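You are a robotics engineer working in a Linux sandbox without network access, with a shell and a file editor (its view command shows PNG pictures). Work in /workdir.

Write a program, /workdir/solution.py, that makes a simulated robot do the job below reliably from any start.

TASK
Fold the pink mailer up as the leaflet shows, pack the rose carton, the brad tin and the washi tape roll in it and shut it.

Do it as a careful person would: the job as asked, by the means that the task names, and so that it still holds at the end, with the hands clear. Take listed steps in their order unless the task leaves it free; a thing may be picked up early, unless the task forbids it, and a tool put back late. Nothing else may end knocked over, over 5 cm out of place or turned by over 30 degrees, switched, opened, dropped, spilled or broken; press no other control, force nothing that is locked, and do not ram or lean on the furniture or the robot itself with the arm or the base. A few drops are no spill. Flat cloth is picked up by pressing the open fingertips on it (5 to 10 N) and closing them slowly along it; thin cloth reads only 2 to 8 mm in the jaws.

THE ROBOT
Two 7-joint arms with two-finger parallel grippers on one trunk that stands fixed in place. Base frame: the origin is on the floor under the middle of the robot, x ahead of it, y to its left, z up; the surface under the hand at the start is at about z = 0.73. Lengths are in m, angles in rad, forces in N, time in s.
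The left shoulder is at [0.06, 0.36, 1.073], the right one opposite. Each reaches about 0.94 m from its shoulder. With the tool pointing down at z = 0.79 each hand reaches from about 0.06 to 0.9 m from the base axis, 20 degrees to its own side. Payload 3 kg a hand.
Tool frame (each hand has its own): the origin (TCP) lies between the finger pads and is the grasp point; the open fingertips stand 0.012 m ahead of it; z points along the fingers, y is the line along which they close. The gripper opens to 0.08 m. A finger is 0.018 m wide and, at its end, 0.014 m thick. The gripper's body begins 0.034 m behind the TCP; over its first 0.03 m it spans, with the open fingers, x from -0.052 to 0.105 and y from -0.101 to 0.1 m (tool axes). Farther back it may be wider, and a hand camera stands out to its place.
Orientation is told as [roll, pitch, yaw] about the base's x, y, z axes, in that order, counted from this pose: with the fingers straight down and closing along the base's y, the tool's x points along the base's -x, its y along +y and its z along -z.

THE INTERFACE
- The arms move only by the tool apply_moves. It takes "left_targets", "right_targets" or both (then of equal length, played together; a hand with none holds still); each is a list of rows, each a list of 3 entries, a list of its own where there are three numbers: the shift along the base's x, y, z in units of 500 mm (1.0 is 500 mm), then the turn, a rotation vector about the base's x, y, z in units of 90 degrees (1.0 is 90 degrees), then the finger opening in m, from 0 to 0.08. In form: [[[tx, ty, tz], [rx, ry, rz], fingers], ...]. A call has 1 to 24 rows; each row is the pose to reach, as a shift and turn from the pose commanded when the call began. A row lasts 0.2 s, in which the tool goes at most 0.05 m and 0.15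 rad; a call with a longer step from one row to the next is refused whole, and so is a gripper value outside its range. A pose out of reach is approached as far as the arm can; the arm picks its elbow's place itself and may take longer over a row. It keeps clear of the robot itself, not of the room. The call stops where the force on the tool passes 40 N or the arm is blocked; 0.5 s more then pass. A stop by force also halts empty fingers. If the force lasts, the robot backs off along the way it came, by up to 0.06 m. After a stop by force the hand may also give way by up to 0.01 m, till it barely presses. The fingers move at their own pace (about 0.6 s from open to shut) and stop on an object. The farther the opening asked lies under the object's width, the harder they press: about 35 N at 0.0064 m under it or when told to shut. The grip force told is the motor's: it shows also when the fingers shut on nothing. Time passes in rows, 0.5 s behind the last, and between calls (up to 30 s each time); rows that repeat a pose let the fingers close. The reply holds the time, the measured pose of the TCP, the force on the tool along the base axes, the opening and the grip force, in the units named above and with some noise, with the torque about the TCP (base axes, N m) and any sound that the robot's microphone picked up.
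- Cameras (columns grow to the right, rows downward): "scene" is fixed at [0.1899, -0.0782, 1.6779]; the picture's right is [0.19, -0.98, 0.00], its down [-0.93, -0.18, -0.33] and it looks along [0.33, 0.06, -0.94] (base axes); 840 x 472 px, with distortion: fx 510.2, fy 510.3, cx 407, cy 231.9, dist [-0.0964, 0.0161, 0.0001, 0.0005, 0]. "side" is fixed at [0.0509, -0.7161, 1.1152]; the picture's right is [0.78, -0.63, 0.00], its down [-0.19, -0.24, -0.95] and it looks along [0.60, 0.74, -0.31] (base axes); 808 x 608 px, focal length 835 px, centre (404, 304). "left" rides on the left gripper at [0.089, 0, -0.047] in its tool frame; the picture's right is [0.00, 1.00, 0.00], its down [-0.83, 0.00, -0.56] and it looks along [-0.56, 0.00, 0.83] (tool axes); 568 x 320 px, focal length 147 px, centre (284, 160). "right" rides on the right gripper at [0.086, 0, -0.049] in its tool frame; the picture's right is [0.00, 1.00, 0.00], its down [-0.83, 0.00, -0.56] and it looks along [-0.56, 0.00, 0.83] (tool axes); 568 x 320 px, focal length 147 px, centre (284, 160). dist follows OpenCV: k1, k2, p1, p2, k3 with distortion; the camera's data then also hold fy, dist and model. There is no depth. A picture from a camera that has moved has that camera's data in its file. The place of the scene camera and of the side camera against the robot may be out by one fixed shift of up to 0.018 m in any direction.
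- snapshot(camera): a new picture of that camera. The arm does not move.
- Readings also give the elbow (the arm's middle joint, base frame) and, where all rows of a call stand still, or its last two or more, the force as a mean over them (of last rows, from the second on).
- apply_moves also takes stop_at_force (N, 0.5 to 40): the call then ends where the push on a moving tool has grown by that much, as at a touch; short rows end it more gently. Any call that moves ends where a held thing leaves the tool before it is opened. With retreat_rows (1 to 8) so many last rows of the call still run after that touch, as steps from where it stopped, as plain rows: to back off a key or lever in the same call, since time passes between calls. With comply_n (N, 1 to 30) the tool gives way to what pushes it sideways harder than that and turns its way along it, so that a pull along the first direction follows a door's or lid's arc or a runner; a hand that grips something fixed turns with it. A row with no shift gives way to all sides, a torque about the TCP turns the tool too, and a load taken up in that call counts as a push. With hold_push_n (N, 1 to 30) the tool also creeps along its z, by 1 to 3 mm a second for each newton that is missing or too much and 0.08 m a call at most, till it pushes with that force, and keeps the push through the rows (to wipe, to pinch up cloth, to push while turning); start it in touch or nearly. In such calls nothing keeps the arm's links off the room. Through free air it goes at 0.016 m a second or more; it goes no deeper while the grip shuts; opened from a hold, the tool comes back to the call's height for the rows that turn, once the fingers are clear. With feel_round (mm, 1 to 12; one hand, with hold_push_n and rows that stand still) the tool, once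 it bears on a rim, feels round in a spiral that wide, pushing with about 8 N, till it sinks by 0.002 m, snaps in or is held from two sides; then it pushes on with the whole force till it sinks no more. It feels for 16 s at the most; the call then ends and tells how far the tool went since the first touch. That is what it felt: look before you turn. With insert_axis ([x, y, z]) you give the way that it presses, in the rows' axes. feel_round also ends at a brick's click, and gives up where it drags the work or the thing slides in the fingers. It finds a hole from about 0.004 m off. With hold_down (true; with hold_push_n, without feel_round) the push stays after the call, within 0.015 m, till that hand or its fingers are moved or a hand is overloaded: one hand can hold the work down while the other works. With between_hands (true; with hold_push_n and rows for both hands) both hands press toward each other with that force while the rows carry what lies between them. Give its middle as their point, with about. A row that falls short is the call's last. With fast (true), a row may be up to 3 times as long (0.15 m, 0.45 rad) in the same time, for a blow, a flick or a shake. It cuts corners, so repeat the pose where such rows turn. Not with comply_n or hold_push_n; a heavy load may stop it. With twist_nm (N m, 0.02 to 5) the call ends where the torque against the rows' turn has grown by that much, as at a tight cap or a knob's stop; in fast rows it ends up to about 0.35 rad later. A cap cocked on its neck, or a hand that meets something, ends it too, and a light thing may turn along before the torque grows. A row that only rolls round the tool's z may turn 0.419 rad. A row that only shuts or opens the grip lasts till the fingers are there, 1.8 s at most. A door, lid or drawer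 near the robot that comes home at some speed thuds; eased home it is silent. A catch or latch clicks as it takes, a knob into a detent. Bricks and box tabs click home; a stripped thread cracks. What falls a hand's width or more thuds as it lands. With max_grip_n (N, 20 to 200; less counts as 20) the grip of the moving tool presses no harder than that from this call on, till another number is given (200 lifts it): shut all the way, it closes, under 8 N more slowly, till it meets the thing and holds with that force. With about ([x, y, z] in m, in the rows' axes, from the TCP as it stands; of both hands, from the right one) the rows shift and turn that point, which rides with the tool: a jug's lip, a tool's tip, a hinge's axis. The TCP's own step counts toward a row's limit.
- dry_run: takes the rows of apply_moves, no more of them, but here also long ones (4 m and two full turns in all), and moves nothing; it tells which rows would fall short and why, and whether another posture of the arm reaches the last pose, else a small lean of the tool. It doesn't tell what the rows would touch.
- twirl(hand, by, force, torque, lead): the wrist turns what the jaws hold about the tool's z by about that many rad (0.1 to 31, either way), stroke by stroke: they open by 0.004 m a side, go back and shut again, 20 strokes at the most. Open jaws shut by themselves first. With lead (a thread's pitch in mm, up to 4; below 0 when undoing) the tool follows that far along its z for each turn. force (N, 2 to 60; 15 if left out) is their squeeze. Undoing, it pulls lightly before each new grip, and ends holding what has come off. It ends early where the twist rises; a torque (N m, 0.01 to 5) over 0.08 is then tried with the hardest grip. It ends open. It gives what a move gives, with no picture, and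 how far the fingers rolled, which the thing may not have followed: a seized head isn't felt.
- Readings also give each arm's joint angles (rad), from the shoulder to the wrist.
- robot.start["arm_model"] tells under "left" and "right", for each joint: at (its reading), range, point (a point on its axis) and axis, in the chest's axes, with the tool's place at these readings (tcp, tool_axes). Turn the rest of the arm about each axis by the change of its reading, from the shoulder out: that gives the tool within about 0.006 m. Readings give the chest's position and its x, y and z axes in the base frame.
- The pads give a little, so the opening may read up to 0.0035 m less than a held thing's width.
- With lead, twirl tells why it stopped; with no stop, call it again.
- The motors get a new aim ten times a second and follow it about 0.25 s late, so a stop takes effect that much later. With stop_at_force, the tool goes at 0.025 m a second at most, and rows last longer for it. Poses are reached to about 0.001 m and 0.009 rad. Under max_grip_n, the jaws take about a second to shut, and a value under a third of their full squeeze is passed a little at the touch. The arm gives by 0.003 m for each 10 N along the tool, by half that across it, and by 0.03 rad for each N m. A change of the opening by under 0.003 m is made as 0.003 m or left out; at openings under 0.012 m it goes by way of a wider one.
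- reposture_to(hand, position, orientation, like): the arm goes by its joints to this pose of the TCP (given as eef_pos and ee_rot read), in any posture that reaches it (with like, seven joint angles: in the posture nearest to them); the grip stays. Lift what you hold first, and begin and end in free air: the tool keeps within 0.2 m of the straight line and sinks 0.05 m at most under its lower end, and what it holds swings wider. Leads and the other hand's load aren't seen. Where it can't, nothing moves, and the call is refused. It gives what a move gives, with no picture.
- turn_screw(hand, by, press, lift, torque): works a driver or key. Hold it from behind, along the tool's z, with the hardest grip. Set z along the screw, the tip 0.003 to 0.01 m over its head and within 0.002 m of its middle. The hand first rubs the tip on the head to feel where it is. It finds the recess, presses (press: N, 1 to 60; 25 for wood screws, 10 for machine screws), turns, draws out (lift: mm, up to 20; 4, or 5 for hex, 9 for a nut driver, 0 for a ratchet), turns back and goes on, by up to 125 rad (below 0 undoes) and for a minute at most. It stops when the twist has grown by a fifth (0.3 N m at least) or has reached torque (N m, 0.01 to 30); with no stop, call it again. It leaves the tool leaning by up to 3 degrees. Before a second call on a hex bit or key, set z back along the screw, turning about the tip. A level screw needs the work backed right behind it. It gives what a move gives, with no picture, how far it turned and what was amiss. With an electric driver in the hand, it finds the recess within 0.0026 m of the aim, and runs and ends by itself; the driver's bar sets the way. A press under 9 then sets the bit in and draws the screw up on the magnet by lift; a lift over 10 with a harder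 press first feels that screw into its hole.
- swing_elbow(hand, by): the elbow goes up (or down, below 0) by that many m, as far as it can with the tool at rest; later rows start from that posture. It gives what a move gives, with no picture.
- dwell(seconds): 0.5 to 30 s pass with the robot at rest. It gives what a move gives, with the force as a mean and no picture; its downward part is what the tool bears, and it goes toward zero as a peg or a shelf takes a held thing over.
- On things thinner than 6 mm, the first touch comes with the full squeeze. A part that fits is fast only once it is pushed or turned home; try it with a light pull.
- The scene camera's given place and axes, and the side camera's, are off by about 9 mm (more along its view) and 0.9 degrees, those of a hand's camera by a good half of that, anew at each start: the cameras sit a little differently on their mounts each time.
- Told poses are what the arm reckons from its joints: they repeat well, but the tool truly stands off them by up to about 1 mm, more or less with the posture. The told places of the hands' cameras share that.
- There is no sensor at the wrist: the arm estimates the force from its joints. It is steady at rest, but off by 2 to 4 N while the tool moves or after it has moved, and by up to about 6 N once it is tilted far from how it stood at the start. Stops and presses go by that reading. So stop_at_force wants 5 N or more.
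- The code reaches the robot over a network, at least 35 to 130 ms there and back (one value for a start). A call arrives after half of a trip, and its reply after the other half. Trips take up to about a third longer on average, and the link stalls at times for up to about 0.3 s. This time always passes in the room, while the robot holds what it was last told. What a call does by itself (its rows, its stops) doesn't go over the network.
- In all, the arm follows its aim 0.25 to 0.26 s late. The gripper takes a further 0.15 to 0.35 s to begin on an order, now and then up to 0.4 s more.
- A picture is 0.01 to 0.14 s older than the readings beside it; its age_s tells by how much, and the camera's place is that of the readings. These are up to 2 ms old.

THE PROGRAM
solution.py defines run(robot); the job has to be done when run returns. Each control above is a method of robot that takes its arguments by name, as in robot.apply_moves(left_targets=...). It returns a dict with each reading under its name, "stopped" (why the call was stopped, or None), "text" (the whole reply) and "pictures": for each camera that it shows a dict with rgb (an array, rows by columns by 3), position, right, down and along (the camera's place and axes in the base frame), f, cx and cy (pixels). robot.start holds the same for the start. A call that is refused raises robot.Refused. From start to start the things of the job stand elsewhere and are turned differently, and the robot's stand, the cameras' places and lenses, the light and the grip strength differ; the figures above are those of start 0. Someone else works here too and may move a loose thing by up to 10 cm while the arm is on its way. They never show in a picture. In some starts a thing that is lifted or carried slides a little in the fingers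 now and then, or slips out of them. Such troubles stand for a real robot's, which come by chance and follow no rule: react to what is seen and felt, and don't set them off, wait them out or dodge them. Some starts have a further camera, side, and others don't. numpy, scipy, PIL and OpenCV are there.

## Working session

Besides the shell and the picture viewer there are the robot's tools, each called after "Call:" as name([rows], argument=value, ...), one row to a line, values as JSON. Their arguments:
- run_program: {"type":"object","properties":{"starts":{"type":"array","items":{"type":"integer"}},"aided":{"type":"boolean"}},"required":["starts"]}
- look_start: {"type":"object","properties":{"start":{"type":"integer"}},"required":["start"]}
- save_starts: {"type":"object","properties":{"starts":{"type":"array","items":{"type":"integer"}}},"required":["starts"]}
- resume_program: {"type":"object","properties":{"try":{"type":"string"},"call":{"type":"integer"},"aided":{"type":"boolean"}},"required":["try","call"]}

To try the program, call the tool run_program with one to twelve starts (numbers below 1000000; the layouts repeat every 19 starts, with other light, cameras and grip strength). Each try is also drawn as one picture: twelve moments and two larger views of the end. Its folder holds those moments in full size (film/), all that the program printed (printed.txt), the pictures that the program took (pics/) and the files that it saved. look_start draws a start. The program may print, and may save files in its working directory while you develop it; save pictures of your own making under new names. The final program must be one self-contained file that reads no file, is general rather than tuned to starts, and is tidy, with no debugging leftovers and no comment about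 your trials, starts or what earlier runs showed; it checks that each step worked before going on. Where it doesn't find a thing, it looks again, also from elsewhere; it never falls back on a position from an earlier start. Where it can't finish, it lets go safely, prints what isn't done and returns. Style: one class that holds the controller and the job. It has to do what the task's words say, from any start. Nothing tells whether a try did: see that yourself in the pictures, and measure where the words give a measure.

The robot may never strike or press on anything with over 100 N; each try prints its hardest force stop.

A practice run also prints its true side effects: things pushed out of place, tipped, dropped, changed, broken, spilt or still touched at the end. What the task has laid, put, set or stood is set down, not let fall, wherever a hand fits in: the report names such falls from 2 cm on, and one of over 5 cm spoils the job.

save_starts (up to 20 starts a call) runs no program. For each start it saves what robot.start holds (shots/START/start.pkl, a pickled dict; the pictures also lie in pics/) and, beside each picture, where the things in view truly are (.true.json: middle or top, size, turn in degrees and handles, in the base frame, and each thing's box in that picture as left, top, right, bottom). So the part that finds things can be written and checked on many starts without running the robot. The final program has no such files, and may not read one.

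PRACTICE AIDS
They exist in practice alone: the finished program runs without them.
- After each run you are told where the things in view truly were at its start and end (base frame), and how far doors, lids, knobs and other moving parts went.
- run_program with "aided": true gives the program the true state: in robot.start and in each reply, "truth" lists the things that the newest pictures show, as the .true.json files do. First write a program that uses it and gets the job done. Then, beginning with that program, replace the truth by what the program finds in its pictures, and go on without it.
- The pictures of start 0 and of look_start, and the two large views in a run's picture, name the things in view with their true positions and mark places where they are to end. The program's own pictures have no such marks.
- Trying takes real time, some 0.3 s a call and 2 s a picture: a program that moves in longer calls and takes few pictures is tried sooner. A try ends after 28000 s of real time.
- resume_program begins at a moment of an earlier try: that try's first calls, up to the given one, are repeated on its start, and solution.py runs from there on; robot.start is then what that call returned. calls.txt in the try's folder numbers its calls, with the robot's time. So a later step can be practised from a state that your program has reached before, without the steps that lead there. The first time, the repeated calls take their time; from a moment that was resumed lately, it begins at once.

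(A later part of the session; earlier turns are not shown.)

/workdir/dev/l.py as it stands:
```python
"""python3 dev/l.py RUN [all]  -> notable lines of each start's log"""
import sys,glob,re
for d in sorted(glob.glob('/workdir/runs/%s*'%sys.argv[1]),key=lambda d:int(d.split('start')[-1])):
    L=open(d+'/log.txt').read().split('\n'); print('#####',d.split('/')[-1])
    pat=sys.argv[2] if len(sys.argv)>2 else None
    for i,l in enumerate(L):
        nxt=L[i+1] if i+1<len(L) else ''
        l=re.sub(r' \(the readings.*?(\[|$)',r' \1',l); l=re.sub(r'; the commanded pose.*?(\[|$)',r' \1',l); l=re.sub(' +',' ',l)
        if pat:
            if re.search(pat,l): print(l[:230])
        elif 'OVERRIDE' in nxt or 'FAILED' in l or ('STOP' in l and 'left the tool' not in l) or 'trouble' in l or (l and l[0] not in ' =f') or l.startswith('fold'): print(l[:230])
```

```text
truly, parts that move: pink mailer left lid wing turns from 90 (shut) to 0 (open) degrees: 0 at the start, -2.1 to 172 on the way, 101.2 at the end; pink mailer lid turns from 90 (shut) to 0 (open) degrees: -0 at the start, -64.2 to 91.5 on the way, 91.5 at the end; pink mailer back wall turns from 90 (shut) to 0 (open) degrees: -0 at the start, -0 to 148.3 on the way, 91.2 at the end; pink mailer left back ear turns from 90 (shut) to 0 (open) degrees: 0 at the start, -25.2 to 114 on the way, 89.4 at the end; pink mailer tuck flap turns from 90 (shut) to 0 (open) degrees: -0 at the start, -0 to 109.1 on the way, 88 at the end; pink mailer left outer wall turns from 90 (shut) to 0 (open) degrees: -0 at the start, -0 to 90.4 on the way, 89.5 at the end; pink mailer right lid wing turns from 90 (shut) to 0 (open) degrees: 0 at the start, -0.1 to 172 on the way, 103.3 at the end; pink mailer left wall top turns from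 90 (shut) to 0 (open) degrees: -0 at the start, -0 to 99.1 on the way, 94.9 at the end
The mailer is folded, packed and shut.

start 56: the program ran to its end; ended at 806 s after 588 calls; force stops 0; side effects: none; picture: runs/070_start56/film.png
truly, at the start (base frame, m): pink mailer middle [0.526, -0.192, 0.731], turned -74.0 degrees; rose carton middle [0.469, 0.194, 0.746], turned 71.0 degrees; pink mailer inside top [0.53, -0.191, 0.733], turned -74.0 degrees; brad tin middle [0.551, 0.156, 0.746], turned 65.0 degrees; washi tape roll middle [0.632, 0.118, 0.746], turned 65.0 degrees; pink mailer right inner wall middle [0.573, -0.354, 0.731], turned to -0.0 degrees (shut 90.0, open 0.0); pink mailer right wall top middle [0.565, -0.326, 0.731], turned to -0.0 degrees (shut 90.0, open 0.0); pink mailer right outer wall middle [0.556, -0.298, 0.731], turned to -0.0 degrees (shut 90.0, open 0.0); pink mailer right back ear middle [0.628, -0.269, 0.731], turned to 0.0 degrees (shut 90.0, open 0.0); small project board middle [0.551, 0.156, 0.733], turned 65.0 degrees; pink mailer right front ear middle [0.481, -0.311, 0.731], turned to -0.0 degrees (shut 90.0, open 0.0); pink mailer right lid wing middle [0.7, -0.236, 0.731], turned to 0.0 degrees (shut 90.0, open 0.0); pink mailer back wall middle [0.601, -0.17, 0.731], turned to -0.0 degrees (shut 90.0, open 0.0); pink mailer front wall middle [0.451, -0.213, 0.731], turned to 0.0 degrees (shut 90.0, open 0.0); pink mailer lid middle [0.674, -0.149, 0.731], turned to -0.0 degrees (shut 90.0, open 0.0); pink mailer left inner wall middle [0.479, -0.03, 0.731], turned to -0.0 degrees (shut 90.0, open 0.0)
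truly, at the end (base frame, m): pink mailer middle [0.487, -0.184, 0.731], turned -92.0 degrees; rose carton middle [0.511, -0.147, 0.743], turned 178.0 degrees; pink mailer inside top [0.491, -0.184, 0.733], turned -92.0 degrees; brad tin middle [0.51, -0.209, 0.743], turned 60.0 degrees; washi tape roll middle [0.471, -0.187, 0.743], turned 60.0 degrees; pink mailer left wall top middle [0.49, -0.104, 0.784], turned to 94.8 degrees (shut 90.0, open 0.0); pink mailer right wall top middle [0.484, -0.264, 0.785], turned to 89.6 degrees (shut 90.0, open 0.0); pink mailer left outer wall middle [0.49, -0.101, 0.758], turned to 89.5 degrees (shut 90.0, open 0.0); pink mailer right outer wall middle [0.484, -0.268, 0.758], turned to 89.5 degrees (shut 90.0, open 0.0); pink mailer left lid wing middle [0.49, -0.113, 0.763], turned to 92.7 degrees (shut 90.0, open 0.0); pink mailer right inner wall middle [0.484, -0.26, 0.759], turned to 89.6 degrees (shut 90.0, open 0.0); pink mailer left front ear middle [0.46, -0.103, 0.757], turned to 89.4 degrees (shut 90.0, open 0.0); pink mailer left inner wall middle [0.489, -0.108, 0.758], turned to 84.4 degrees (shut 90.0, open 0.0); pink mailer right lid wing middle [0.485, -0.252, 0.764], turned to 103.2 degrees (shut 90.0, open 0.0); pink mailer right front ear middle [0.455, -0.263, 0.757], turned to 89.4 degrees (shut 90.0, open 0.0); pink mailer right back ear middle [0.513, -0.265, 0.756], turned to 89.4 degrees (shut 90.0, open 0.0)
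truly, parts that move: pink mailer right inner wall turns from 90 (shut) to 0 (open) degrees: -0 at the start, -0 to 108.4 on the way, 89.6 at the end; pink mailer right wall top turns from 90 (shut) to 0 (open) degrees: -0 at the start, -0 to 98.7 on the way, 89.6 at the end; pink mailer right outer wall turns from 90 (shut) to 0 (open) degrees: -0 at the start, -0 to 90.6 on the way, 89.5 at the end; pink mailer right back ear turns from 90 (shut) to 0 (open) degrees: 0 at the start, -17.2 to 114.8 on the way, 89.4 at the end; pink mailer right front ear turns from 90 (shut) to 0 (open) degrees: -0 at the start, -26.6 to 115.2 on the way, 89.4 at the end; pink mailer right lid wing turns from 90 (shut) to 0 (open) degrees: 0 at the start, -0.1 to 172 on the way, 103.2 at the end; pink mailer back wall turns from 90 (shut) to 0 (open) degrees: -0 at the start, -0 to 150.8 on the way, 91.2 at the end; pink mailer front wall turns from 90 (shut) to 0 (open) degrees: 0 at the start, 0 to 146.7 on the way, 89.2 at the end
The mailer is folded, packed and shut.
```

```bash
cd /workdir; cp -r src src_v6; python3 dev/l.py 070 'While|STOP(?!.*left the tool)|LIMIT|FAILED|thud|force \[' | sed 's/stopped in row//; s/the force on the tool passed its limit//' | cut -c1-170
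```

```text
##### 070_start38
 #299 force [16. 3.] [roll_side_in:1165 square_walls:1121 bear_down:291]
##### 070_start40
 #167 force [ 2. 27.] [raise_back:1039]
 #315 force [15. 4.] [roll_side_in:1165 square_walls:1121 bear_down:291]
 #500 STOP  17 (right hand):  at 40 N [flatten_wing:1380]
While trying to fold the flaps:  17 (right hand):  at 40 N 
##### 070_start42
 #298 force [14. 5.] [roll_side_in:1165 square_walls:1121 bear_down:291]
##### 070_start46
 #9 LIMIT right j4 0.08 [find_blank:1635 find_blank:674]
 #321 force [15. 1.] [roll_side_in:1165 square_walls:1121 bear_down:291]
 #443 STOP  2 (left hand): the force on the tool changed by as much as was asked [pack:1325 stow:1305 lower:282]
While trying to pack the brad tin:  5 (left hand): the held thing left the tool 
##### 070_start47
 #31 LIMIT right j4 0.09 [turn_blank:928 stand_back:784]
 #32 LIMIT right j4 0.09 [turn_blank:928 stand_back:787 swing_to:341]
 #33 LIMIT right j4 0.09 [turn_blank:928 stand_back:787 swing_to:352]
 #157 force [ 3. 27.] [raise_back:1039]
 #307 force [13. 3.] [roll_side_in:1165 square_walls:1121 bear_down:291]
##### 070_start49
 #316 force [15. 1.] [roll_side_in:1165 square_walls:1121 bear_down:291]
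 #403 LIMIT left j7 0.07 [pack:1325 stow:1297 pick_up:1256]
 #404 LIMIT left j7 0.05 [pack:1325 stow:1297 pick_up:1257 lower:282]
 #405 LIMIT left j7 0.05 [pack:1325 stow:1297 pick_up:1259]
##### 070_start50
 #9 LIMIT right j4 0.11 [find_blank:1635 find_blank:674]
 #342 force [15. 0.] [roll_side_in:1165 square_walls:1121 bear_down:291]
While trying to pack the rose carton: the rose carton did not get down into the box
##### 070_start53
 #31 LIMIT right j4 0.09 [turn_blank:928 stand_back:784]
 #32 LIMIT right j4 0.09 [turn_blank:928 stand_back:787 swing_to:341]
 #33 LIMIT right j4 0.09 [turn_blank:928 stand_back:787 swing_to:352]
 #152 force [ 2. 27.] [raise_back:1039]
 #302 force [15. 2.] [roll_side_in:1165 square_walls:1121 bear_down:291]
While trying to pack the brad tin:  8 (left hand): the held thing left the tool 
While trying to pack the brad tin: the brad tin is no longer where it was
While trying to pack the brad tin: the brad tin is no longer where it was
##### 070_start55
 #9 LIMIT right j4 0.09 [find_blank:1635 find_blank:674]
 #23 LIMIT right j4 0.02 [turn_blank:922 drive:912]
 #119 STOP  8 (left hand):  at 40 N [raise_back:1028 prop_lid:989]
While trying to raise the back wall:  8 (left hand):  at 40 N 
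 #331 STOP  12 (left hand):  at 40 N [roll_side_in:1165 square_walls:1120]
While trying to roll the right wall in:  12 (left hand):  at 40 N 
 #383 force [15. 1.] [roll_side_in:1165 square_walls:1121 bear_down:291]
##### 070_start56
 #196 force [ 2. 27.] [raise_back:1039]
 #345 force [15. 1.] [roll_side_in:1165 square_walls:1121 bear_down:291]
##### 070_start58
 #319 force [15. 2.] [roll_side_in:1165 square_walls:1121 bear_down:291]
##### 070_start64
 #320 force [16. 2.] [roll_side_in:1165 square_walls:1121 bear_down:291]
 #415 STOP  6 (left hand): the force on the tool changed by as much as was asked [pack:1325 stow:1300 set_down:1283 lower:282]
```

View /workdir/runs/070_start55/film.png

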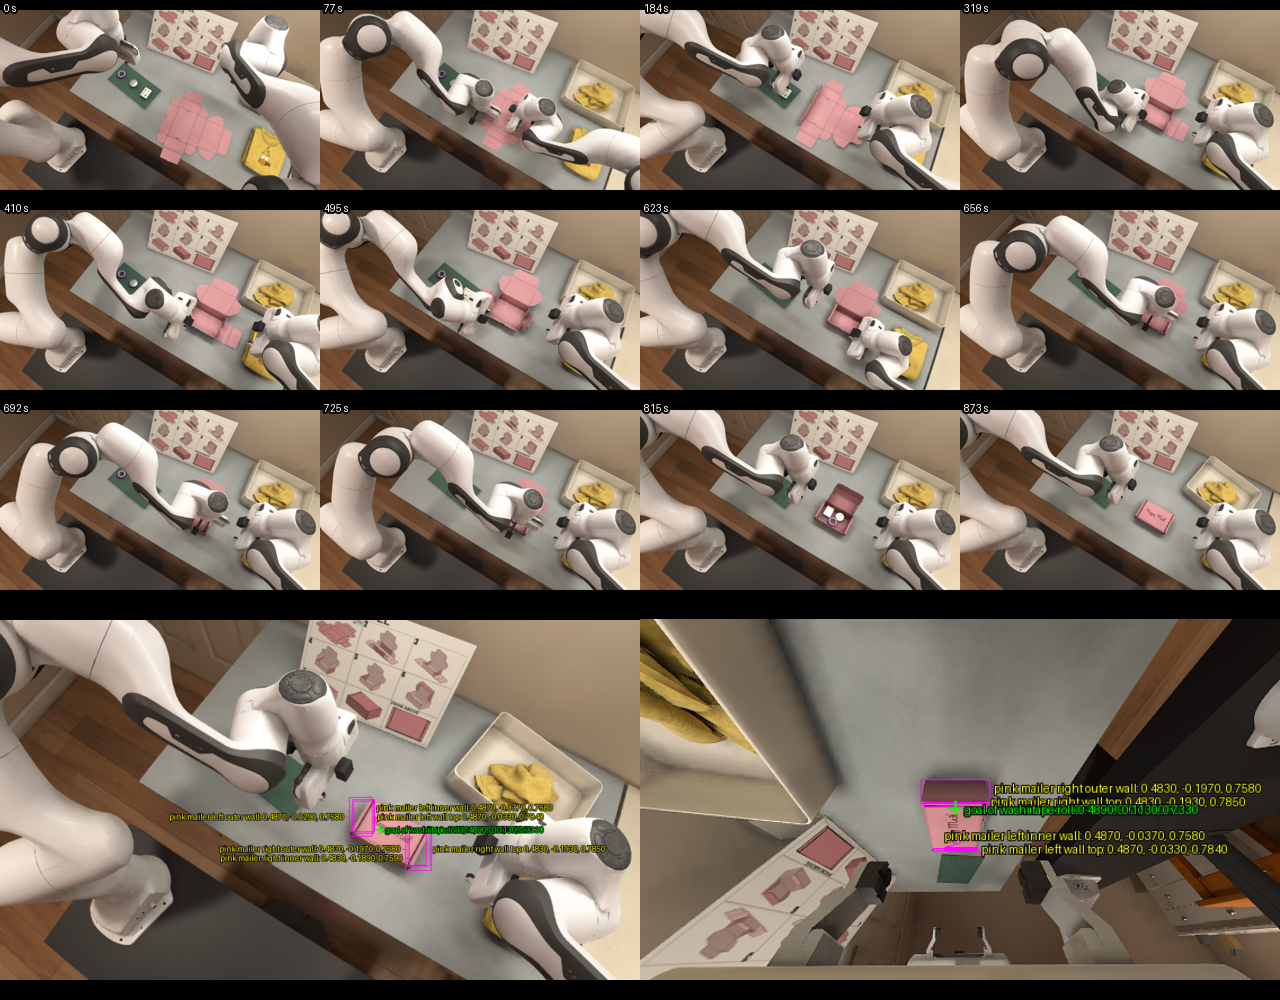

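```bash
cd /workdir; cat src/6_shut.py
```

```text
    # ------------------------------------------------------------------ packing

    def in_box(self, place):
        return (rz(-self.box[2]) @ (vec(*place[:2], 0) - vec(*self.box[:2], 0)))[:2]

    def inside(self, place):
        return bool(np.all(np.abs(self.in_box(place)) < (66, 42)))

    def packing_spot(self):
        return vec(*self.free_spot((480, -60), 70, 185, 225, 260, nearest=465), self.box[2] + wrap(-90 - self.box[2]))

    def set_out(self):
        """Whether the mailer stands free, and clear of the things that are still to be taken."""
        return not self.holder and self.lies_at(self.packing_spot(), 35, 25, 12)

    def overlook(self, place, height, size):
        """Look for the things from nearly straight above a place."""
        eye = place[0], place[1] + .3 * height, height
        self.swing_to('left', touching(eye, rz(-90) @ DOWN, (89, 0, -47), 80), 35)
        self.spot_things(place, size)

    def find_thing(self, name):
        """Look for a thing on the board, in the mailer and all round it, unless it has been seen lately."""
        offsets = (0, 0), (0, 190), (130, 300), (-90, 300), (0, 430), (-110, 60)
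        for place in ([] if self.board is None else [self.board]) + [self.box[:2] + offset for offset in offsets]:
            if name not in self.things:
                self.overlook(place, 300, 400)
        if name not in self.things:
            raise RuntimeError(f'the {name} was not found')

    def grasp_frame(self, name):
        """A frame at a thing, with its X along the line on which the fingers have room to come down and close."""
        def room(turn):
            fingers = [place[:2] + (rz(self.box[2] + turn) @ vec(way, 0, 0))[:2] for way in (-38, 38)]
            others = [other[:2] for key, other in self.things.items() if key != name]
            return min(5, *[np.linalg.norm(finger - other) - 38 for finger in fingers for other in others],
                       *[(np.abs(self.in_box(finger)) - (97, 67)).max() for finger in fingers])

        place = self.things[name]
        if name == 'rose carton':
            return vec(*place[:2], self.box[2] + wrap(place[2] + 135 - self.box[2], 180) - 45)
        return vec(*place[:2], self.box[2] + (0 if self.inside(place) else max((0, -45, 45, -80, -100), key=room)))

    def holding(self, name, place, floor, opening=0):
        """The pose in which the hand holds a thing that stands at this place and height."""
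        offset, tilt = STOWING[name]['grip']
        return touching((place[0], place[1] + offset, floor + 11.5), rx(tilt) @ rz(90) @ DOWN, (0, 0, 12), opening)

    def pick_up(self, name):
        """Take a thing lightly by its upper half, and tell the pose in which it was taken."""
        def above(height, room=18):
            pose = self.holding(name, (0, 0), self.things[name][3] + height, THINGS[name][1] + room)
            return self.world(pose, box=self.grasp_frame(name))

        within = self.inside(self.things[name])
        self.swing_to('left', above(90), 25)
        for _ in range(0 if within else 4):
            hover, expected = above(55), self.things.pop(name)
            self.move({'left': [hover]})
            self.spot_things(expected, 280)
            if name not in self.things or not self.set_out():
                raise RuntimeError(f'the {name} is no longer where it was')
            if np.linalg.norm(above(55)[0] - hover[0]) < 15:
                break
        near, grasp = (above(height, 8 if within else 18) for height in (50 if within else 16, 0))
        del self.things[name]
        self.move({'left': [near]}, step=25)
        if self.lower('left', grasp) > 3:
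            raise RuntimeError(f'the fingers did not get down beside the {name}')
        self.move({'left': jaws(grasp, 0, 0)}, max_grip_n=20)
        if abs(self.measured('left')[2] - THINGS[name][1]) > 6:
            raise RuntimeError(f'the jaws did not close on the {name}')
        return jaws(grasp, 0)[0]

    def lane(self, name, grasp):
        """Low poses from where a thing was taken to the box's left wall, which keep the hand off the open lid."""
        x, y = self.in_box(grasp[0])
        if x > -160 and y < 200:
            return [shifted(grasp, z=28)]
        outward = rz(self.box[2]) @ vec(min(-235 - x, 0), 0, 28)
        return [shifted(grasp, z=28), shifted(grasp, *outward)] + [
            self.world(self.holding(name, (side, STOWING[name]['over'][1]), 34)) for side in (-235, -150)]

    def set_down(self, name, grasp):
        """Carry the thing low to the box, lift it over the wall into the free part, and slide it to its place."""
        over, goal, expected = STOWING[name]['over'], STOWING[name]['goal'], self.box.copy()
        self.move({'left': self.lane(name, grasp)}, step=25)
        self.lift('left', 100 - self.aim['left'][0][2], step=25)
        self.go('left', [self.holding(name, over, 78)], step=25)
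        self.look()
        if not self.lies_at(expected, 15, 15, 10):
            raise RuntimeError('the mailer has been moved')
        self.go('left', [self.holding(name, over, floor) for floor in (78, 32)], step=20)
        high = self.lower('left', self.world(self.holding(name, over, 5)))
        if high > 9 or self.measured('left')[2] < 30:
            raise RuntimeError(f'the {name} did not get down into the box')
        self.go('left', [self.holding(name, place, high + floor) for place, floor in ((over, 5.5), (goal, 5), (goal, 3.7))],
                step=4)

    def stow(self, name):
        """Put a thing into the box, or back where it was if it does not go in."""
        def release(room):
            self.laden = False
            loose = jaws(self.aim['left'], THINGS[name][1] + room)[0]
            self.move({'left': [loose] * 3 + [shifted(loose, z=85)]}, step=20)
            self.move({'left': jaws(self.aim['left'], 0, 0, 0)}, max_grip_n=200)

        grasp = self.pick_up(name)
        self.laden = True
        try:
            self.set_down(name, grasp)
        except RuntimeError:
            if self.measured('left')[2] > 30:
                way = [shifted(pose, z=100 - pose[0][2]) for pose in [self.aim['left']] + self.lane(name, grasp)[::-1]]
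                self.move({'left': way + [shifted(grasp, z=12)]}, step=25)
                self.lower('left', grasp)
                release(8)
            raise
        release(4)
        if name == 'rose carton':
            self.go('left', [self.holding(name, (22, 26), floor) for floor in (50, 3.5)], step=20)
            self.go('left', [self.holding(name, (-4.5, 26), 3.5)], step=5)
            self.go('left', [self.holding(name, (6, 26), floor) for floor in (3.5, 90)], step=30)

    def stowed(self, name):
        """Whether a thing was seen in the box, at its place or where no grip could bring it nearer."""
        if name not in self.things or not self.inside(self.things[name]):
            return False
        place = self.in_box(self.things[name])
        return abs(place[0]) > 26 or name != 'rose carton' and np.linalg.norm(place - STOWING[name]['goal']) < 9

    def pack(self, name):
        """Put a thing into the box, and see that it is there."""
        self.find_thing(name)
        if self.set_out() and not self.stowed(name):
            self.stow(name)
            self.overlook(self.box, 230, 200)
            self.look()
        if self.stowed(name):
            self.packed.add(name)

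    # ------------------------------------------------------------------ shutting

    @staticmethod
    def on_lid(angle, pose):
        """A pose given from the middle of the lid's crease, with y along the lid and z off its inner face."""
        axes, shift = panel_frames({'back': 90.5, 'lid': angle - .5})['lid']
        return axes @ (pose[0] + vec(0, 104.4, CARD / 2)) + shift, axes @ pose[1], pose[2]

    def fold_flaps(self):
        """Crease the tuck so that it stays springy, and squeeze both wings flat so that they stay square."""
        def by_wing(angle, opening=0):
            return vec(72, 0, 0) + ry(-angle) @ vec(31, 62, 0), ry(-angle) @ rz(-58) @ rx(90), opening

        def by_tuck(angle, opening=0):
            return vec(20, 99.6, 0) + rx(angle) @ vec(0, 38, 0), rx(angle + 90), opening

        def over_wing(x, z, opening):
            return touching((x, 62, z), rz(-66) @ rx(90), (-8.7, opening / 2, 11.7), opening)

        def at_edge(angle, gap=0):
            return over_wing(73.5 + 42 * cos(angle) + gap, 42 * sin(angle) - interp(angle, (47, 90), (5, 10)), 46)

        def go(side, lid, poses, **options):
            self.go(SIDES[side], [self.on_lid(lid, pose) for pose in poses], side, **options)

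        def together(paths, **options):
            self.move({SIDES[side]: [self.world(self.on_lid(*pair), side) for pair in path]
                       for side, path in paths.items()}, **options)

        def take_wing(side, lid):
            grip = self.on_lid(lid, by_wing(wings[side], 50))
            self.swing_to(SIDES[side], self.world(drawn_back(grip, 70), side), 25)
            self.go(SIDES[side], [grip], side, step=20)
            self.pinch(SIDES[side], grip, side)

        def crease_tuck(side):
            go(-side, -15, [by_wing(wings[-side])])
            self.swing_to(SIDES[side], self.world(self.on_lid(-15, drawn_back(by_tuck(0, 40), 60)), side))
            go(side, -15, [by_tuck(0, 40)], step=20)
            self.pinch(SIDES[side], self.on_lid(-15, by_tuck(0, 40)), side)
            bends = [(interp(a, (0, 84), (-15, -40)), a) for a in sweep(0, 84, 8) + [70, 56, 42]]
            together({-side: [(lid, by_wing(wings[-side])) for lid, _ in bends],
                      side: [(lid, by_tuck(a)) for lid, a in bends]})
            self.folds['tuck'], clear = 38, drawn_back(by_tuck(42, 25), 40)
            go(side, bends[-1][0], jaws(by_tuck(42), 15, 25, 25) + [clear, shifted(clear, x=100)], step=25)

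        def flatten_wing(side):
            name, first = f'{SIDES[side]} wing', 35 if wings[side] < 75 else 88
            if wings[side] < 75:
                go(side, -35, [by_wing(a) for a in sweep(wings[side], 75, 9) + [62, 49, 36]] + jaws(by_wing(36), 15, 25, 25)
                   + [drawn_back(by_wing(36, 25), 36), at_edge(35, 22)], step=20)
                self.folds[name] = 35
            else:
                self.swing_to(SIDES[side], self.world(self.on_lid(-35, at_edge(first, 70)), side))
                go(side, -35, [at_edge(first, 22)], step=20)
            go(side, -35, [at_edge(first, 3)] + [at_edge(a) for a in [first] + sweep(first, 94, 7)], step=8)
            squeeze = (62, 30, 40), (54, 26, 32), (46, 20, 24), (42, 14, 17), (42, 8, 10)
            go(side, -35, [over_wing(*place) for place in squeeze] + jaws(over_wing(42, 6.5, 8), 0, 0, 0), step=5)
            if self.measured(SIDES[side])[2] < 4.3 or self.measured(SIDES[-side])[2] < 1.5:
                raise RuntimeError(f'the {name} is not squeezed against the lid')
            self.folds[name] = 97

        wings = {side: self.folds[f'{hand} wing'] * (self.folds[f'{hand} wing'] > 12) for side, hand in SIDES.items()}
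        keeper = -1 if wings[-1] < 75 else 1
        take_wing(keeper, max(self.folds['lid'], -40))
        if self.folds['tuck'] < 20:
            crease_tuck(-keeper)
        go(keeper, -35, [by_wing(wings[keeper])])
        if wings[-keeper] < 75:
            take_wing(-keeper, -35)
        flatten_wing(-keeper)
        flatten_wing(keeper)
        away = [(-35, over_wing(42, opening - 3, opening)) for opening in (20, 30, 42, 56)]
        away += [(-35, over_wing(100, 53, 56)), (-35, over_wing(160, 53, 56))]
        together(dict.fromkeys(SIDES, away), step=14)
        self.folds['lid'] = -35
        self.stand_back(*HANDS)
        self.look('lid', 'tuck', 'left wing', 'right wing')

    def shut_lid(self):
        """With the box pinned, swing the lid over, pinch the tuck in behind the front wall and press the lid home."""
        def pin(height, x=79):
            return touching((x, -17, height), ry(78) @ DOWN, (-8.7, 0, 11.7), 38)

        def shoving(lid, along=0, gap=0, x=-45):
            axes = rx(90 + interp(lid, (-32, 0, 46), (-8, -38, -86)))
            return self.on_lid(lid, touching((x, along + interp(lid, (-32, 0), (94, 84)), -1.5 - gap), axes, (0, 14, 12), 0))

        def astride(lid, opening, slant, along=68):
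            return self.on_lid(lid, touching((-45, along, -1.5), rx(90 + slant), (0, -opening / 2, 12), opening))

        def wedging(lid, tuck):
            span = vec(31.6 + 29 * cos(tuck) + 1.5 * sin(tuck), 29 * sin(tuck) - 1.5 * cos(tuck) + 1.5)
            return astride(lid, np.hypot(*span), -np.degrees(np.arctan2(*span)))

        def tuck_in():
            half = max(lid + 2, 46)
            self.swing_to('right', self.world(shoving(lid, 8, 10, 170)))
            self.swing_to('left', self.world(pin(110, 140), -1), 40)
            self.look()
            self.pin_down('left', pin(56), 15, -1)
            self.go('right', [shoving(lid, 8, 10), shoving(lid, 0, 8)], step=30)
            self.go('right', [shoving(angle) for angle in [lid] + sweep(lid, half, 5.3)])
            self.go('right', [astride(half, 0, -92, 70), astride(half, 30, -94, 69), astride(half, 58, -92),
                              astride(half, 60, -82), wedging(half, 36)])
            self.go('right', [wedging(max(half, interp(a, (38, 116), (46, 54))), a) for a in [38] + sweep(38, 116, 5)])
            self.go('right', [wedging(a, interp(a, (65, 70), (116, 108))) for a in sweep(max(half, 54), 70, 1.8)])
            self.go('right', [astride(71, 44, -44), astride(72, 50, -56), astride(74, 50, -72), astride(75, 50, -84)])
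            self.go('left', [pin(58)], -1, step=4)
            self.go('left', [pin(62, 110)], -1, step=10)
            self.go('right', [astride(76, 48, -96), astride(78, 30, -98), astride(80, 12, -96)])

        lid = self.folds['lid']
        if lid < 60:
            tuck_in()
        else:
            self.swing_to('right', self.world(shifted(astride(60, 12, -96), z=60)))
            self.go('right', [astride(angle, 12, -96) for angle in sweep(52, 80, 4)])
        self.go('right', [astride(84, 12, -93), shifted(astride(90, 12, -90), z=4)])
        self.press_down('right', self.force('right')[2] + 14, 20, step=2)
        self.lid_home = self.measured('right')[0][2] - self.world(astride(90, 12, -90))[0][2] < 2.5
        self.let_up('right')
        if lid < 60:
            self.go('left', [pin(130, 160)], -1)
        self.folds.update({'lid': 90, 'tuck': 89})
        self.stand_back(*HANDS)
        self.look('lid')
```

```bash
cd /workdir; cat src/1_geometry.py src/2_control.py
```

```text
"""Fold the pink mailer as its leaflet shows, pack three things in it and shut it.

Lengths are in mm and angles in degrees. The world frame is the robot's base frame with z = 0 on the table.
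The box frame has its origin under the middle of the mailer's floor, X to its right and Y toward its lid.
A pose is a tuple of the TCP's place, the tool's axes and the opening of the jaws.
"""
import re
from collections import Counter
from contextlib import suppress

import cv2
import numpy as np
from scipy.spatial.transform import Rotation

TABLE_HEIGHT = 0.73
ATTEMPTS = 6
CELL = 1.5
GLOW = .3
TABLE_TINT = (.005, 0, -.05)
HANDS = ('left', 'right')
CAMERAS = ('left', 'right', 'scene')
SIDES = {-1: 'left', 1: 'right'}
DOWN = np.diag([-1., 1., -1.])
FLIP_X, FLIP_Y = np.diag([-1., 1., 1.]), np.diag([1., -1., 1.])
interp = np.interp


def vec(*values):
    return np.array(values, float)


def sin(degrees):
    return np.sin(np.radians(degrees))


def cos(degrees):
    return np.cos(np.radians(degrees))


def about(axis, degrees):
    cross = np.array([[0, -axis[2], axis[1]], [axis[2], 0, -axis[0]], [-axis[1], axis[0], 0]])
    return np.eye(3) + sin(degrees) * cross + (1 - cos(degrees)) * cross @ cross


def rx(degrees):
    return about((1, 0, 0), degrees)


def ry(degrees):
    return about((0, 1, 0), degrees)


def rz(degrees):
    return about((0, 0, 1), degrees)


def turn_between(start, end):
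    """The rotation vector, in rad, from one orientation to another."""
    return Rotation.from_matrix(end @ start.T).as_rotvec()


def wrap(degrees, period=360):
    return (degrees + period / 2) % period - period / 2


def sweep(start, end, step):
    """Evenly spaced values after start, up to end."""
    return list(np.linspace(start, end, int(abs(end - start) / step) + 2)[1:])


def touching(point, axes, spot, opening):
    """The pose that puts a spot of the hand, given in the tool frame, on a point."""
    return vec(*point) - axes @ vec(*spot), axes, opening


def shifted(pose, x=0., y=0., z=0.):
    return pose[0] + vec(x, y, z), pose[1], pose[2]


def drawn_back(pose, distance):
    return pose[0] - distance * pose[1][:, 2], pose[1], pose[2]


def settling(pose, depth):
    """Poses that come down to a surface ever more slowly, and end so far under it."""
    return [shifted(pose, z=height) for height in [40, 22, 12, 7, 4] + sweep(4, -depth, .8)]


def jaws(pose, *openings):
    """The same pose with each of these openings."""
    return [(pose[0], pose[1], opening) for opening in openings]


def cut_pattern():
    """Each panel of the flat blank: its parent, a point on its crease, the way it extends, and its outline."""
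    def flip(outline, x, y=1):
        return [(a * x, b * y) for a, b in outline]

    ear = [(80, 54), (126.3, 54.5), (126.3, 86), (102, 101.8), (80, 101.8)]
    wing = [(72, 108), (85, 112), (97, 120), (107, 132), (115, 150), (115, 181.5), (72, 198)]
    tuck = [(68, 204), (68, 232), (62, 244), (50, 250)]
    inner = [(143, 48), (194, 46), (194, 8), (197, 8)]
    panels = {
        'floor': (None, None, None, [(-83.2, -51.5), (83.2, -51.5), (83.2, 51.5), (-83.2, 51.5)]),
        'front': ('floor', (0, -51.5), (0, -1), [(-80, -51.5), (-80, -104), (80, -104), (80, -51.5)]),
        'back': ('floor', (0, 51.5), (0, 1), [(-80, 51.5), (-80, 104.4), (80, 104.4), (80, 51.5)]),
        'lid': ('back', (0, 104.4), (0, 1), [(-72, 104.4), (-72, 204), (72, 204), (72, 104.4)]),
        'tuck': ('lid', (0, 204), (0, 1), tuck + flip(tuck, -1)[::-1]),
    }
    for side, name in SIDES.items():
        for part, parent, crease, outline in (
                ('front ear', 'front', 80, flip(ear, 1, -1)),
                ('back ear', 'back', 80, ear),
                ('wing', 'lid', 72, wing),
                ('outer', 'floor', 83.2, [(83.2, -52), (136.2, -52), (136.2, 52), (83.2, 52)]),
                ('top', f'{name} outer', 136.2, [(136.2, -50), (143, -49), (143, 49), (136.2, 50)]),
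                ('inner', f'{name} top', 143, inner + flip(inner, 1, -1)[::-1])):
            panels[f'{name} {part}'] = (parent, (side * crease, 0), (side, 0), flip(outline, side))
    return panels


PANELS = cut_pattern()
CARD, BOARD = 3., 6.
SIDE_CHAIN = (53, 6.8, 51)
LID_CHAIN = (53, 99.6, 46)
THINGS = {'rose carton': (54, 40, 21), 'brad tin': (44, 44, 20), 'washi tape roll': (44, 44, 20)}
# Where each thing comes down in the box, where it is slid to, and the offset and tilt of the grip on it.
STOWING = {
    'rose carton': {'over': (-21, 14), 'goal': (-23, 20), 'grip': (-8, 8)},
    'brad tin': {'over': (22, 16), 'goal': (23, 26), 'grip': (-3, 8)},
    'washi tape roll': {'over': (4, -23), 'goal': (5, -14), 'grip': (-5, 0)},
}


def panel_frames(folds):
    """For each panel, the rotation and shift that take it from the flat blank to these fold angles."""
    frames = {'floor': (np.eye(3), np.zeros(3))}
    for name, (parent, crease, way, _) in PANELS.items():
        if parent:
            turn, pivot = about((way[1], -way[0], 0), folds.get(name, 0)), vec(*crease, CARD / 2)
            axes, shift = frames[parent]
            frames[name] = (axes @ turn, shift + axes @ (pivot - turn @ pivot))
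    return frames


def on_panel(name, folds, point):
    axes, shift = panel_frames(folds)[name]
    return axes @ vec(*point) + shift


def chain_end(lengths, angles, tilt=90, below=0., squeeze=0.):
    """Where a fingertip bears on the end of a chain of panels, as (outward, up) from the chain's first crease.

    The finger leans by tilt; its tip lies so far below the card's end and presses into it by squeeze."""
    point, heading = vec(0, CARD / 2), 0
    for length, angle in zip(lengths, angles):
        heading += angle
        point = point + length * vec(cos(heading), sin(heading))
    along, finger = vec(cos(heading), sin(heading)), max(heading, 90 - tilt)
    return point + CARD / 2 * vec(along[1], -along[0]) - below * vec(cos(finger), sin(finger)) - squeeze * along


class MailerPacker:
    """Drives both arms, keeps track of the mailer in the cameras, and does the job step by step."""

    def __init__(self, robot):
        self.robot = robot
        self.reading = robot.start
        self.arms = robot.start['arm_model']
        self.chest = vec(*robot.start['chest position'])
        self.aim = {hand: self.measured(hand) for hand in HANDS}
        self.mounts = {camera: np.zeros(6) for camera in CAMERAS}
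        self.gains = {}
        self.box = None
        self.folds = {name: 0. for name in PANELS if name != 'floor'}
        self.holder = None
        self.grip_box = None
        self.grip_angle = None
        self.anchor = None
        self.pressing = None
        self.clicked = False
        self.laden = False
        self.swept = set()
        self.locked = set()
        self.lid_home = False
        self.obstacles = None
        self.board = None
        self.things = {}
        self.packed = set()
        self.pattern, self.rim = self.sample_pattern()

    # ------------------------------------------------------------------ arm control

    def measured(self, hand):
        place = (vec(*self.reading[f'{hand}_eef_pos']) - vec(0, 0, TABLE_HEIGHT)) * 1000
        axes = Rotation.from_euler('xyz', self.reading[f'{hand}_ee_rot']).as_matrix() @ DOWN
        return place, axes, self.reading[f'{hand}_opening'] * 1000

    def force(self, hand):
        return vec(*self.reading[f'{hand}_ft_force'])

    def relax(self, *hands):
        """Note that these hands are now told to stay where they are."""
        for hand in hands:
            self.aim[hand] = self.measured(hand)[:2] + self.aim[hand][2:]

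    def world(self, pose, side=1, box=None):
        """A pose in the box frame, mirrored for the box's left side, in the world frame."""
        x, y, yaw = self.box if box is None else box
        place, axes, opening = pose
        if side < 0:
            place, axes = FLIP_X @ place, FLIP_X @ axes @ FLIP_Y
        return vec(x, y, 0) + rz(yaw) @ place, rz(yaw) @ axes, opening

    def plan_rows(self, paths, step, turn_step):
        """Cut the hands' paths into rows that are short enough."""
        rows, last = [], {hand: self.aim[hand] for hand in paths}
        for poses in zip(*paths.values()):
            goal = dict(zip(paths, poses))
            turns = {hand: turn_between(last[hand][1], goal[hand][1]) for hand in paths}
            count = max(int(max(np.linalg.norm(goal[hand][0] - last[hand][0]) / step,
                                np.degrees(np.linalg.norm(turns[hand])) / turn_step)) + 1 for hand in paths)
            for share in np.arange(1, count + 1) / count:
                rows.append({hand: (last[hand][0] + share * (goal[hand][0] - last[hand][0]),
                                    Rotation.from_rotvec(share * turns[hand]).as_matrix() @ last[hand][1],
                                    goal[hand][2]) for hand in paths})
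            last = goal
        return rows

    def move(self, paths, step=45, turn_step=8, leeway=16, **options):
        """Take one or both hands through lists of world poses. Raises where an arm is stopped or falls short."""
        rows, resumed = self.plan_rows(paths, step, turn_step), 0
        while rows:
            batch = rows[:-(-len(rows) // -(-len(rows) // 24))]
            targets = {f'{hand}_targets': [
                [((row[hand][0] - self.aim[hand][0]) / 500).tolist(),
                 (turn_between(self.aim[hand][1], row[hand][1]) / (np.pi / 2)).tolist(),
                 float(np.clip(row[hand][2], 0, 80)) / 1000] for row in batch] for hand in batch[0]}
            self.reading = self.robot.apply_moves(**targets, **options)
            self.aim.update(batch[-1])
            self.clicked |= 'click' in self.reading['text']
            stopped = self.reading['stopped']
            if not stopped:
                rows = rows[len(batch):]
                if any(np.linalg.norm(self.measured(hand)[0] - self.aim[hand][0]) > leeway for hand in batch[0]):
                    raise RuntimeError('an arm fell short of its aim')
                continue
            wanted = dict(self.aim)
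            self.relax(*HANDS)
            row = re.search(r'row (\d+)', stopped)
            rest = rows[int(row.group(1)) - 1 if row else len(batch) - 1:]
            # Card that slides out from between the pads ends a call, and so does a jolt to a hand that bears down.
            slid = 'left the tool' in stopped and not self.laden
            jolted = f'({self.pressing} hand): the force' in stopped and all(
                hand != self.pressing and np.linalg.norm(self.aim[hand][0] - rest[0][hand][0]) < 8 for hand in rest[0])
            resumed += 1 if slid else 3
            if not (slid or jolted) or resumed > 10:
                raise RuntimeError(stopped)
            if jolted:
                self.bear_down(self.pressing, self.aim[self.pressing][2])
            hands = [hand for hand in HANDS if hand != self.pressing]
            rows = self.plan_rows({hand: [r.get(hand, wanted[hand]) for r in rest] for hand in hands}, step, turn_step)

    def go(self, hand, poses, side=1, **options):
        """Take one hand through poses in the box frame."""
        self.move({hand: [self.world(pose, side) for pose in poses]}, **options)

    def lift(self, hand, height, **options):
        self.move({hand: [shifted(self.aim[hand], z=height)]}, **options)

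    def creep(self, hand, step, wanted, count):
        """Repeat a small step till the hand reads this force against it. Tells whether it does."""
        against = -step / np.linalg.norm(step)
        for _ in range(count):
            if self.force(hand) @ against < wanted:
                self.move({hand: [shifted(self.aim[hand], *step)]})
        return self.force(hand) @ against >= wanted

    def lower(self, hand, pose):
        """Go down gently to a world pose, and tell how far above it something stopped the hand."""
        with suppress(RuntimeError):
            self.move({hand: [pose]}, step=5, stop_at_force=8)
        return self.aim[hand][0][2] - pose[0][2]

    def press_down(self, hand, wanted, reach, step=1.):
        return self.creep(hand, vec(0, 0, -step), wanted, int(reach / step))

    def bear_down(self, hand, opening):
        """Let a hand push down by itself, and keep that push while the other hand works."""
        self.pressing = hand
        self.move({hand: jaws(self.aim[hand], opening) * 7}, hold_push_n=14, hold_down=True)

    def arm_at(self, hand, joints):
        """The TCP, the tool's axes, and a point and the axis of each joint, at these joint angles."""
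        model = self.arms[hand]
        turn, shift, points, axes = np.eye(3), self.chest.copy(), [], []
        for point, axis, angle in zip(np.array(model['point']), np.array(model['axis']), joints - model['at']):
            axis = axis / np.linalg.norm(axis)
            points.append(turn @ point + shift)
            axes.append(turn @ axis)
            joint = about(axis, np.degrees(angle))
            shift, turn = shift + turn @ (point - joint @ point), turn @ joint
        tool = Rotation.from_matrix(np.transpose(model['tool_axes'])).as_matrix()
        return turn @ model['tcp'] + shift, turn @ tool, np.array(points), np.array(axes)

    def elbow_swing(self, hand, joints):
        """How far the elbow is swung outward from above the line from shoulder to wrist."""
        points = self.arm_at(hand, joints)[2]
        line = (points[5] - points[0]) / np.linalg.norm(points[5] - points[0])
        up = vec(0, 0, 1) - line * line[2]
        out = np.cross(up, line) * (1 if hand == 'left' else -1)
        return np.degrees(np.arctan2((points[3] - points[0]) @ out, (points[3] - points[0]) @ up))

    def joints_for(self, hand, place, axes, swing):
        """Joint angles for a TCP pose in the base frame, with the elbow swung out, found from a plain posture."""
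        joints = vec(.1, .4, 0, 2.2, 0, .6, 0)
        first_place, first_axes = self.arm_at(hand, joints)[:2]
        first_swing, turn = self.elbow_swing(hand, joints), turn_between(first_axes, axes)
        for share in np.arange(1, 9) / 8:
            goal_place = first_place + share * (place - first_place)
            goal_axes = Rotation.from_rotvec(share * turn).as_matrix() @ first_axes
            goal_swing = first_swing + min(1, 2 * share) * (swing - first_swing)
            for _ in range(25):
                tcp, tool, points, hinges = self.arm_at(hand, joints)
                now = self.elbow_swing(hand, joints)
                error = np.r_[goal_place - tcp, .3 * turn_between(tool, goal_axes), .003 * (goal_swing - now)]
                if np.linalg.norm(error) < (3e-4 if share == 1 else 5e-3):
                    break
                slope = [30 * (self.elbow_swing(hand, joints + 1e-4 * unit) - now) for unit in np.eye(7)[:4]]
                jacobian = np.vstack([np.cross(hinges, tcp - points).T, .3 * hinges.T, slope + [0, 0, 0]])
                change = jacobian.T @ np.linalg.solve(jacobian @ jacobian.T + 1e-4 * np.eye(7), error)
                joints = joints + change * min(1, .3 / np.abs(change).max())
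        middle = np.mean(self.arms[hand]['range'][6])
        joints[6] = middle + wrap(joints[6] - middle, 2 * np.pi)
        return joints

    def swing_to(self, hand, pose, swing=45):
        """Go through free air to a world pose, with the elbow out so that the forearms keep apart."""
        place = pose[0] / 1000 + vec(0, 0, TABLE_HEIGHT)
        try:
            self.reading = self.robot.reposture_to(
                hand=hand, position=place.tolist(),
                orientation=Rotation.from_matrix(pose[1] @ DOWN).as_euler('xyz').tolist(),
                like=self.joints_for(hand, place, pose[1], swing).tolist())
        except self.robot.Refused:
            self.move({hand: [pose]}, step=30)
            return
        self.relax(hand)
        if self.reading['stopped']:
            self.relax(*HANDS)
            raise RuntimeError(self.reading['stopped'])
        self.move({hand: [pose]})
```

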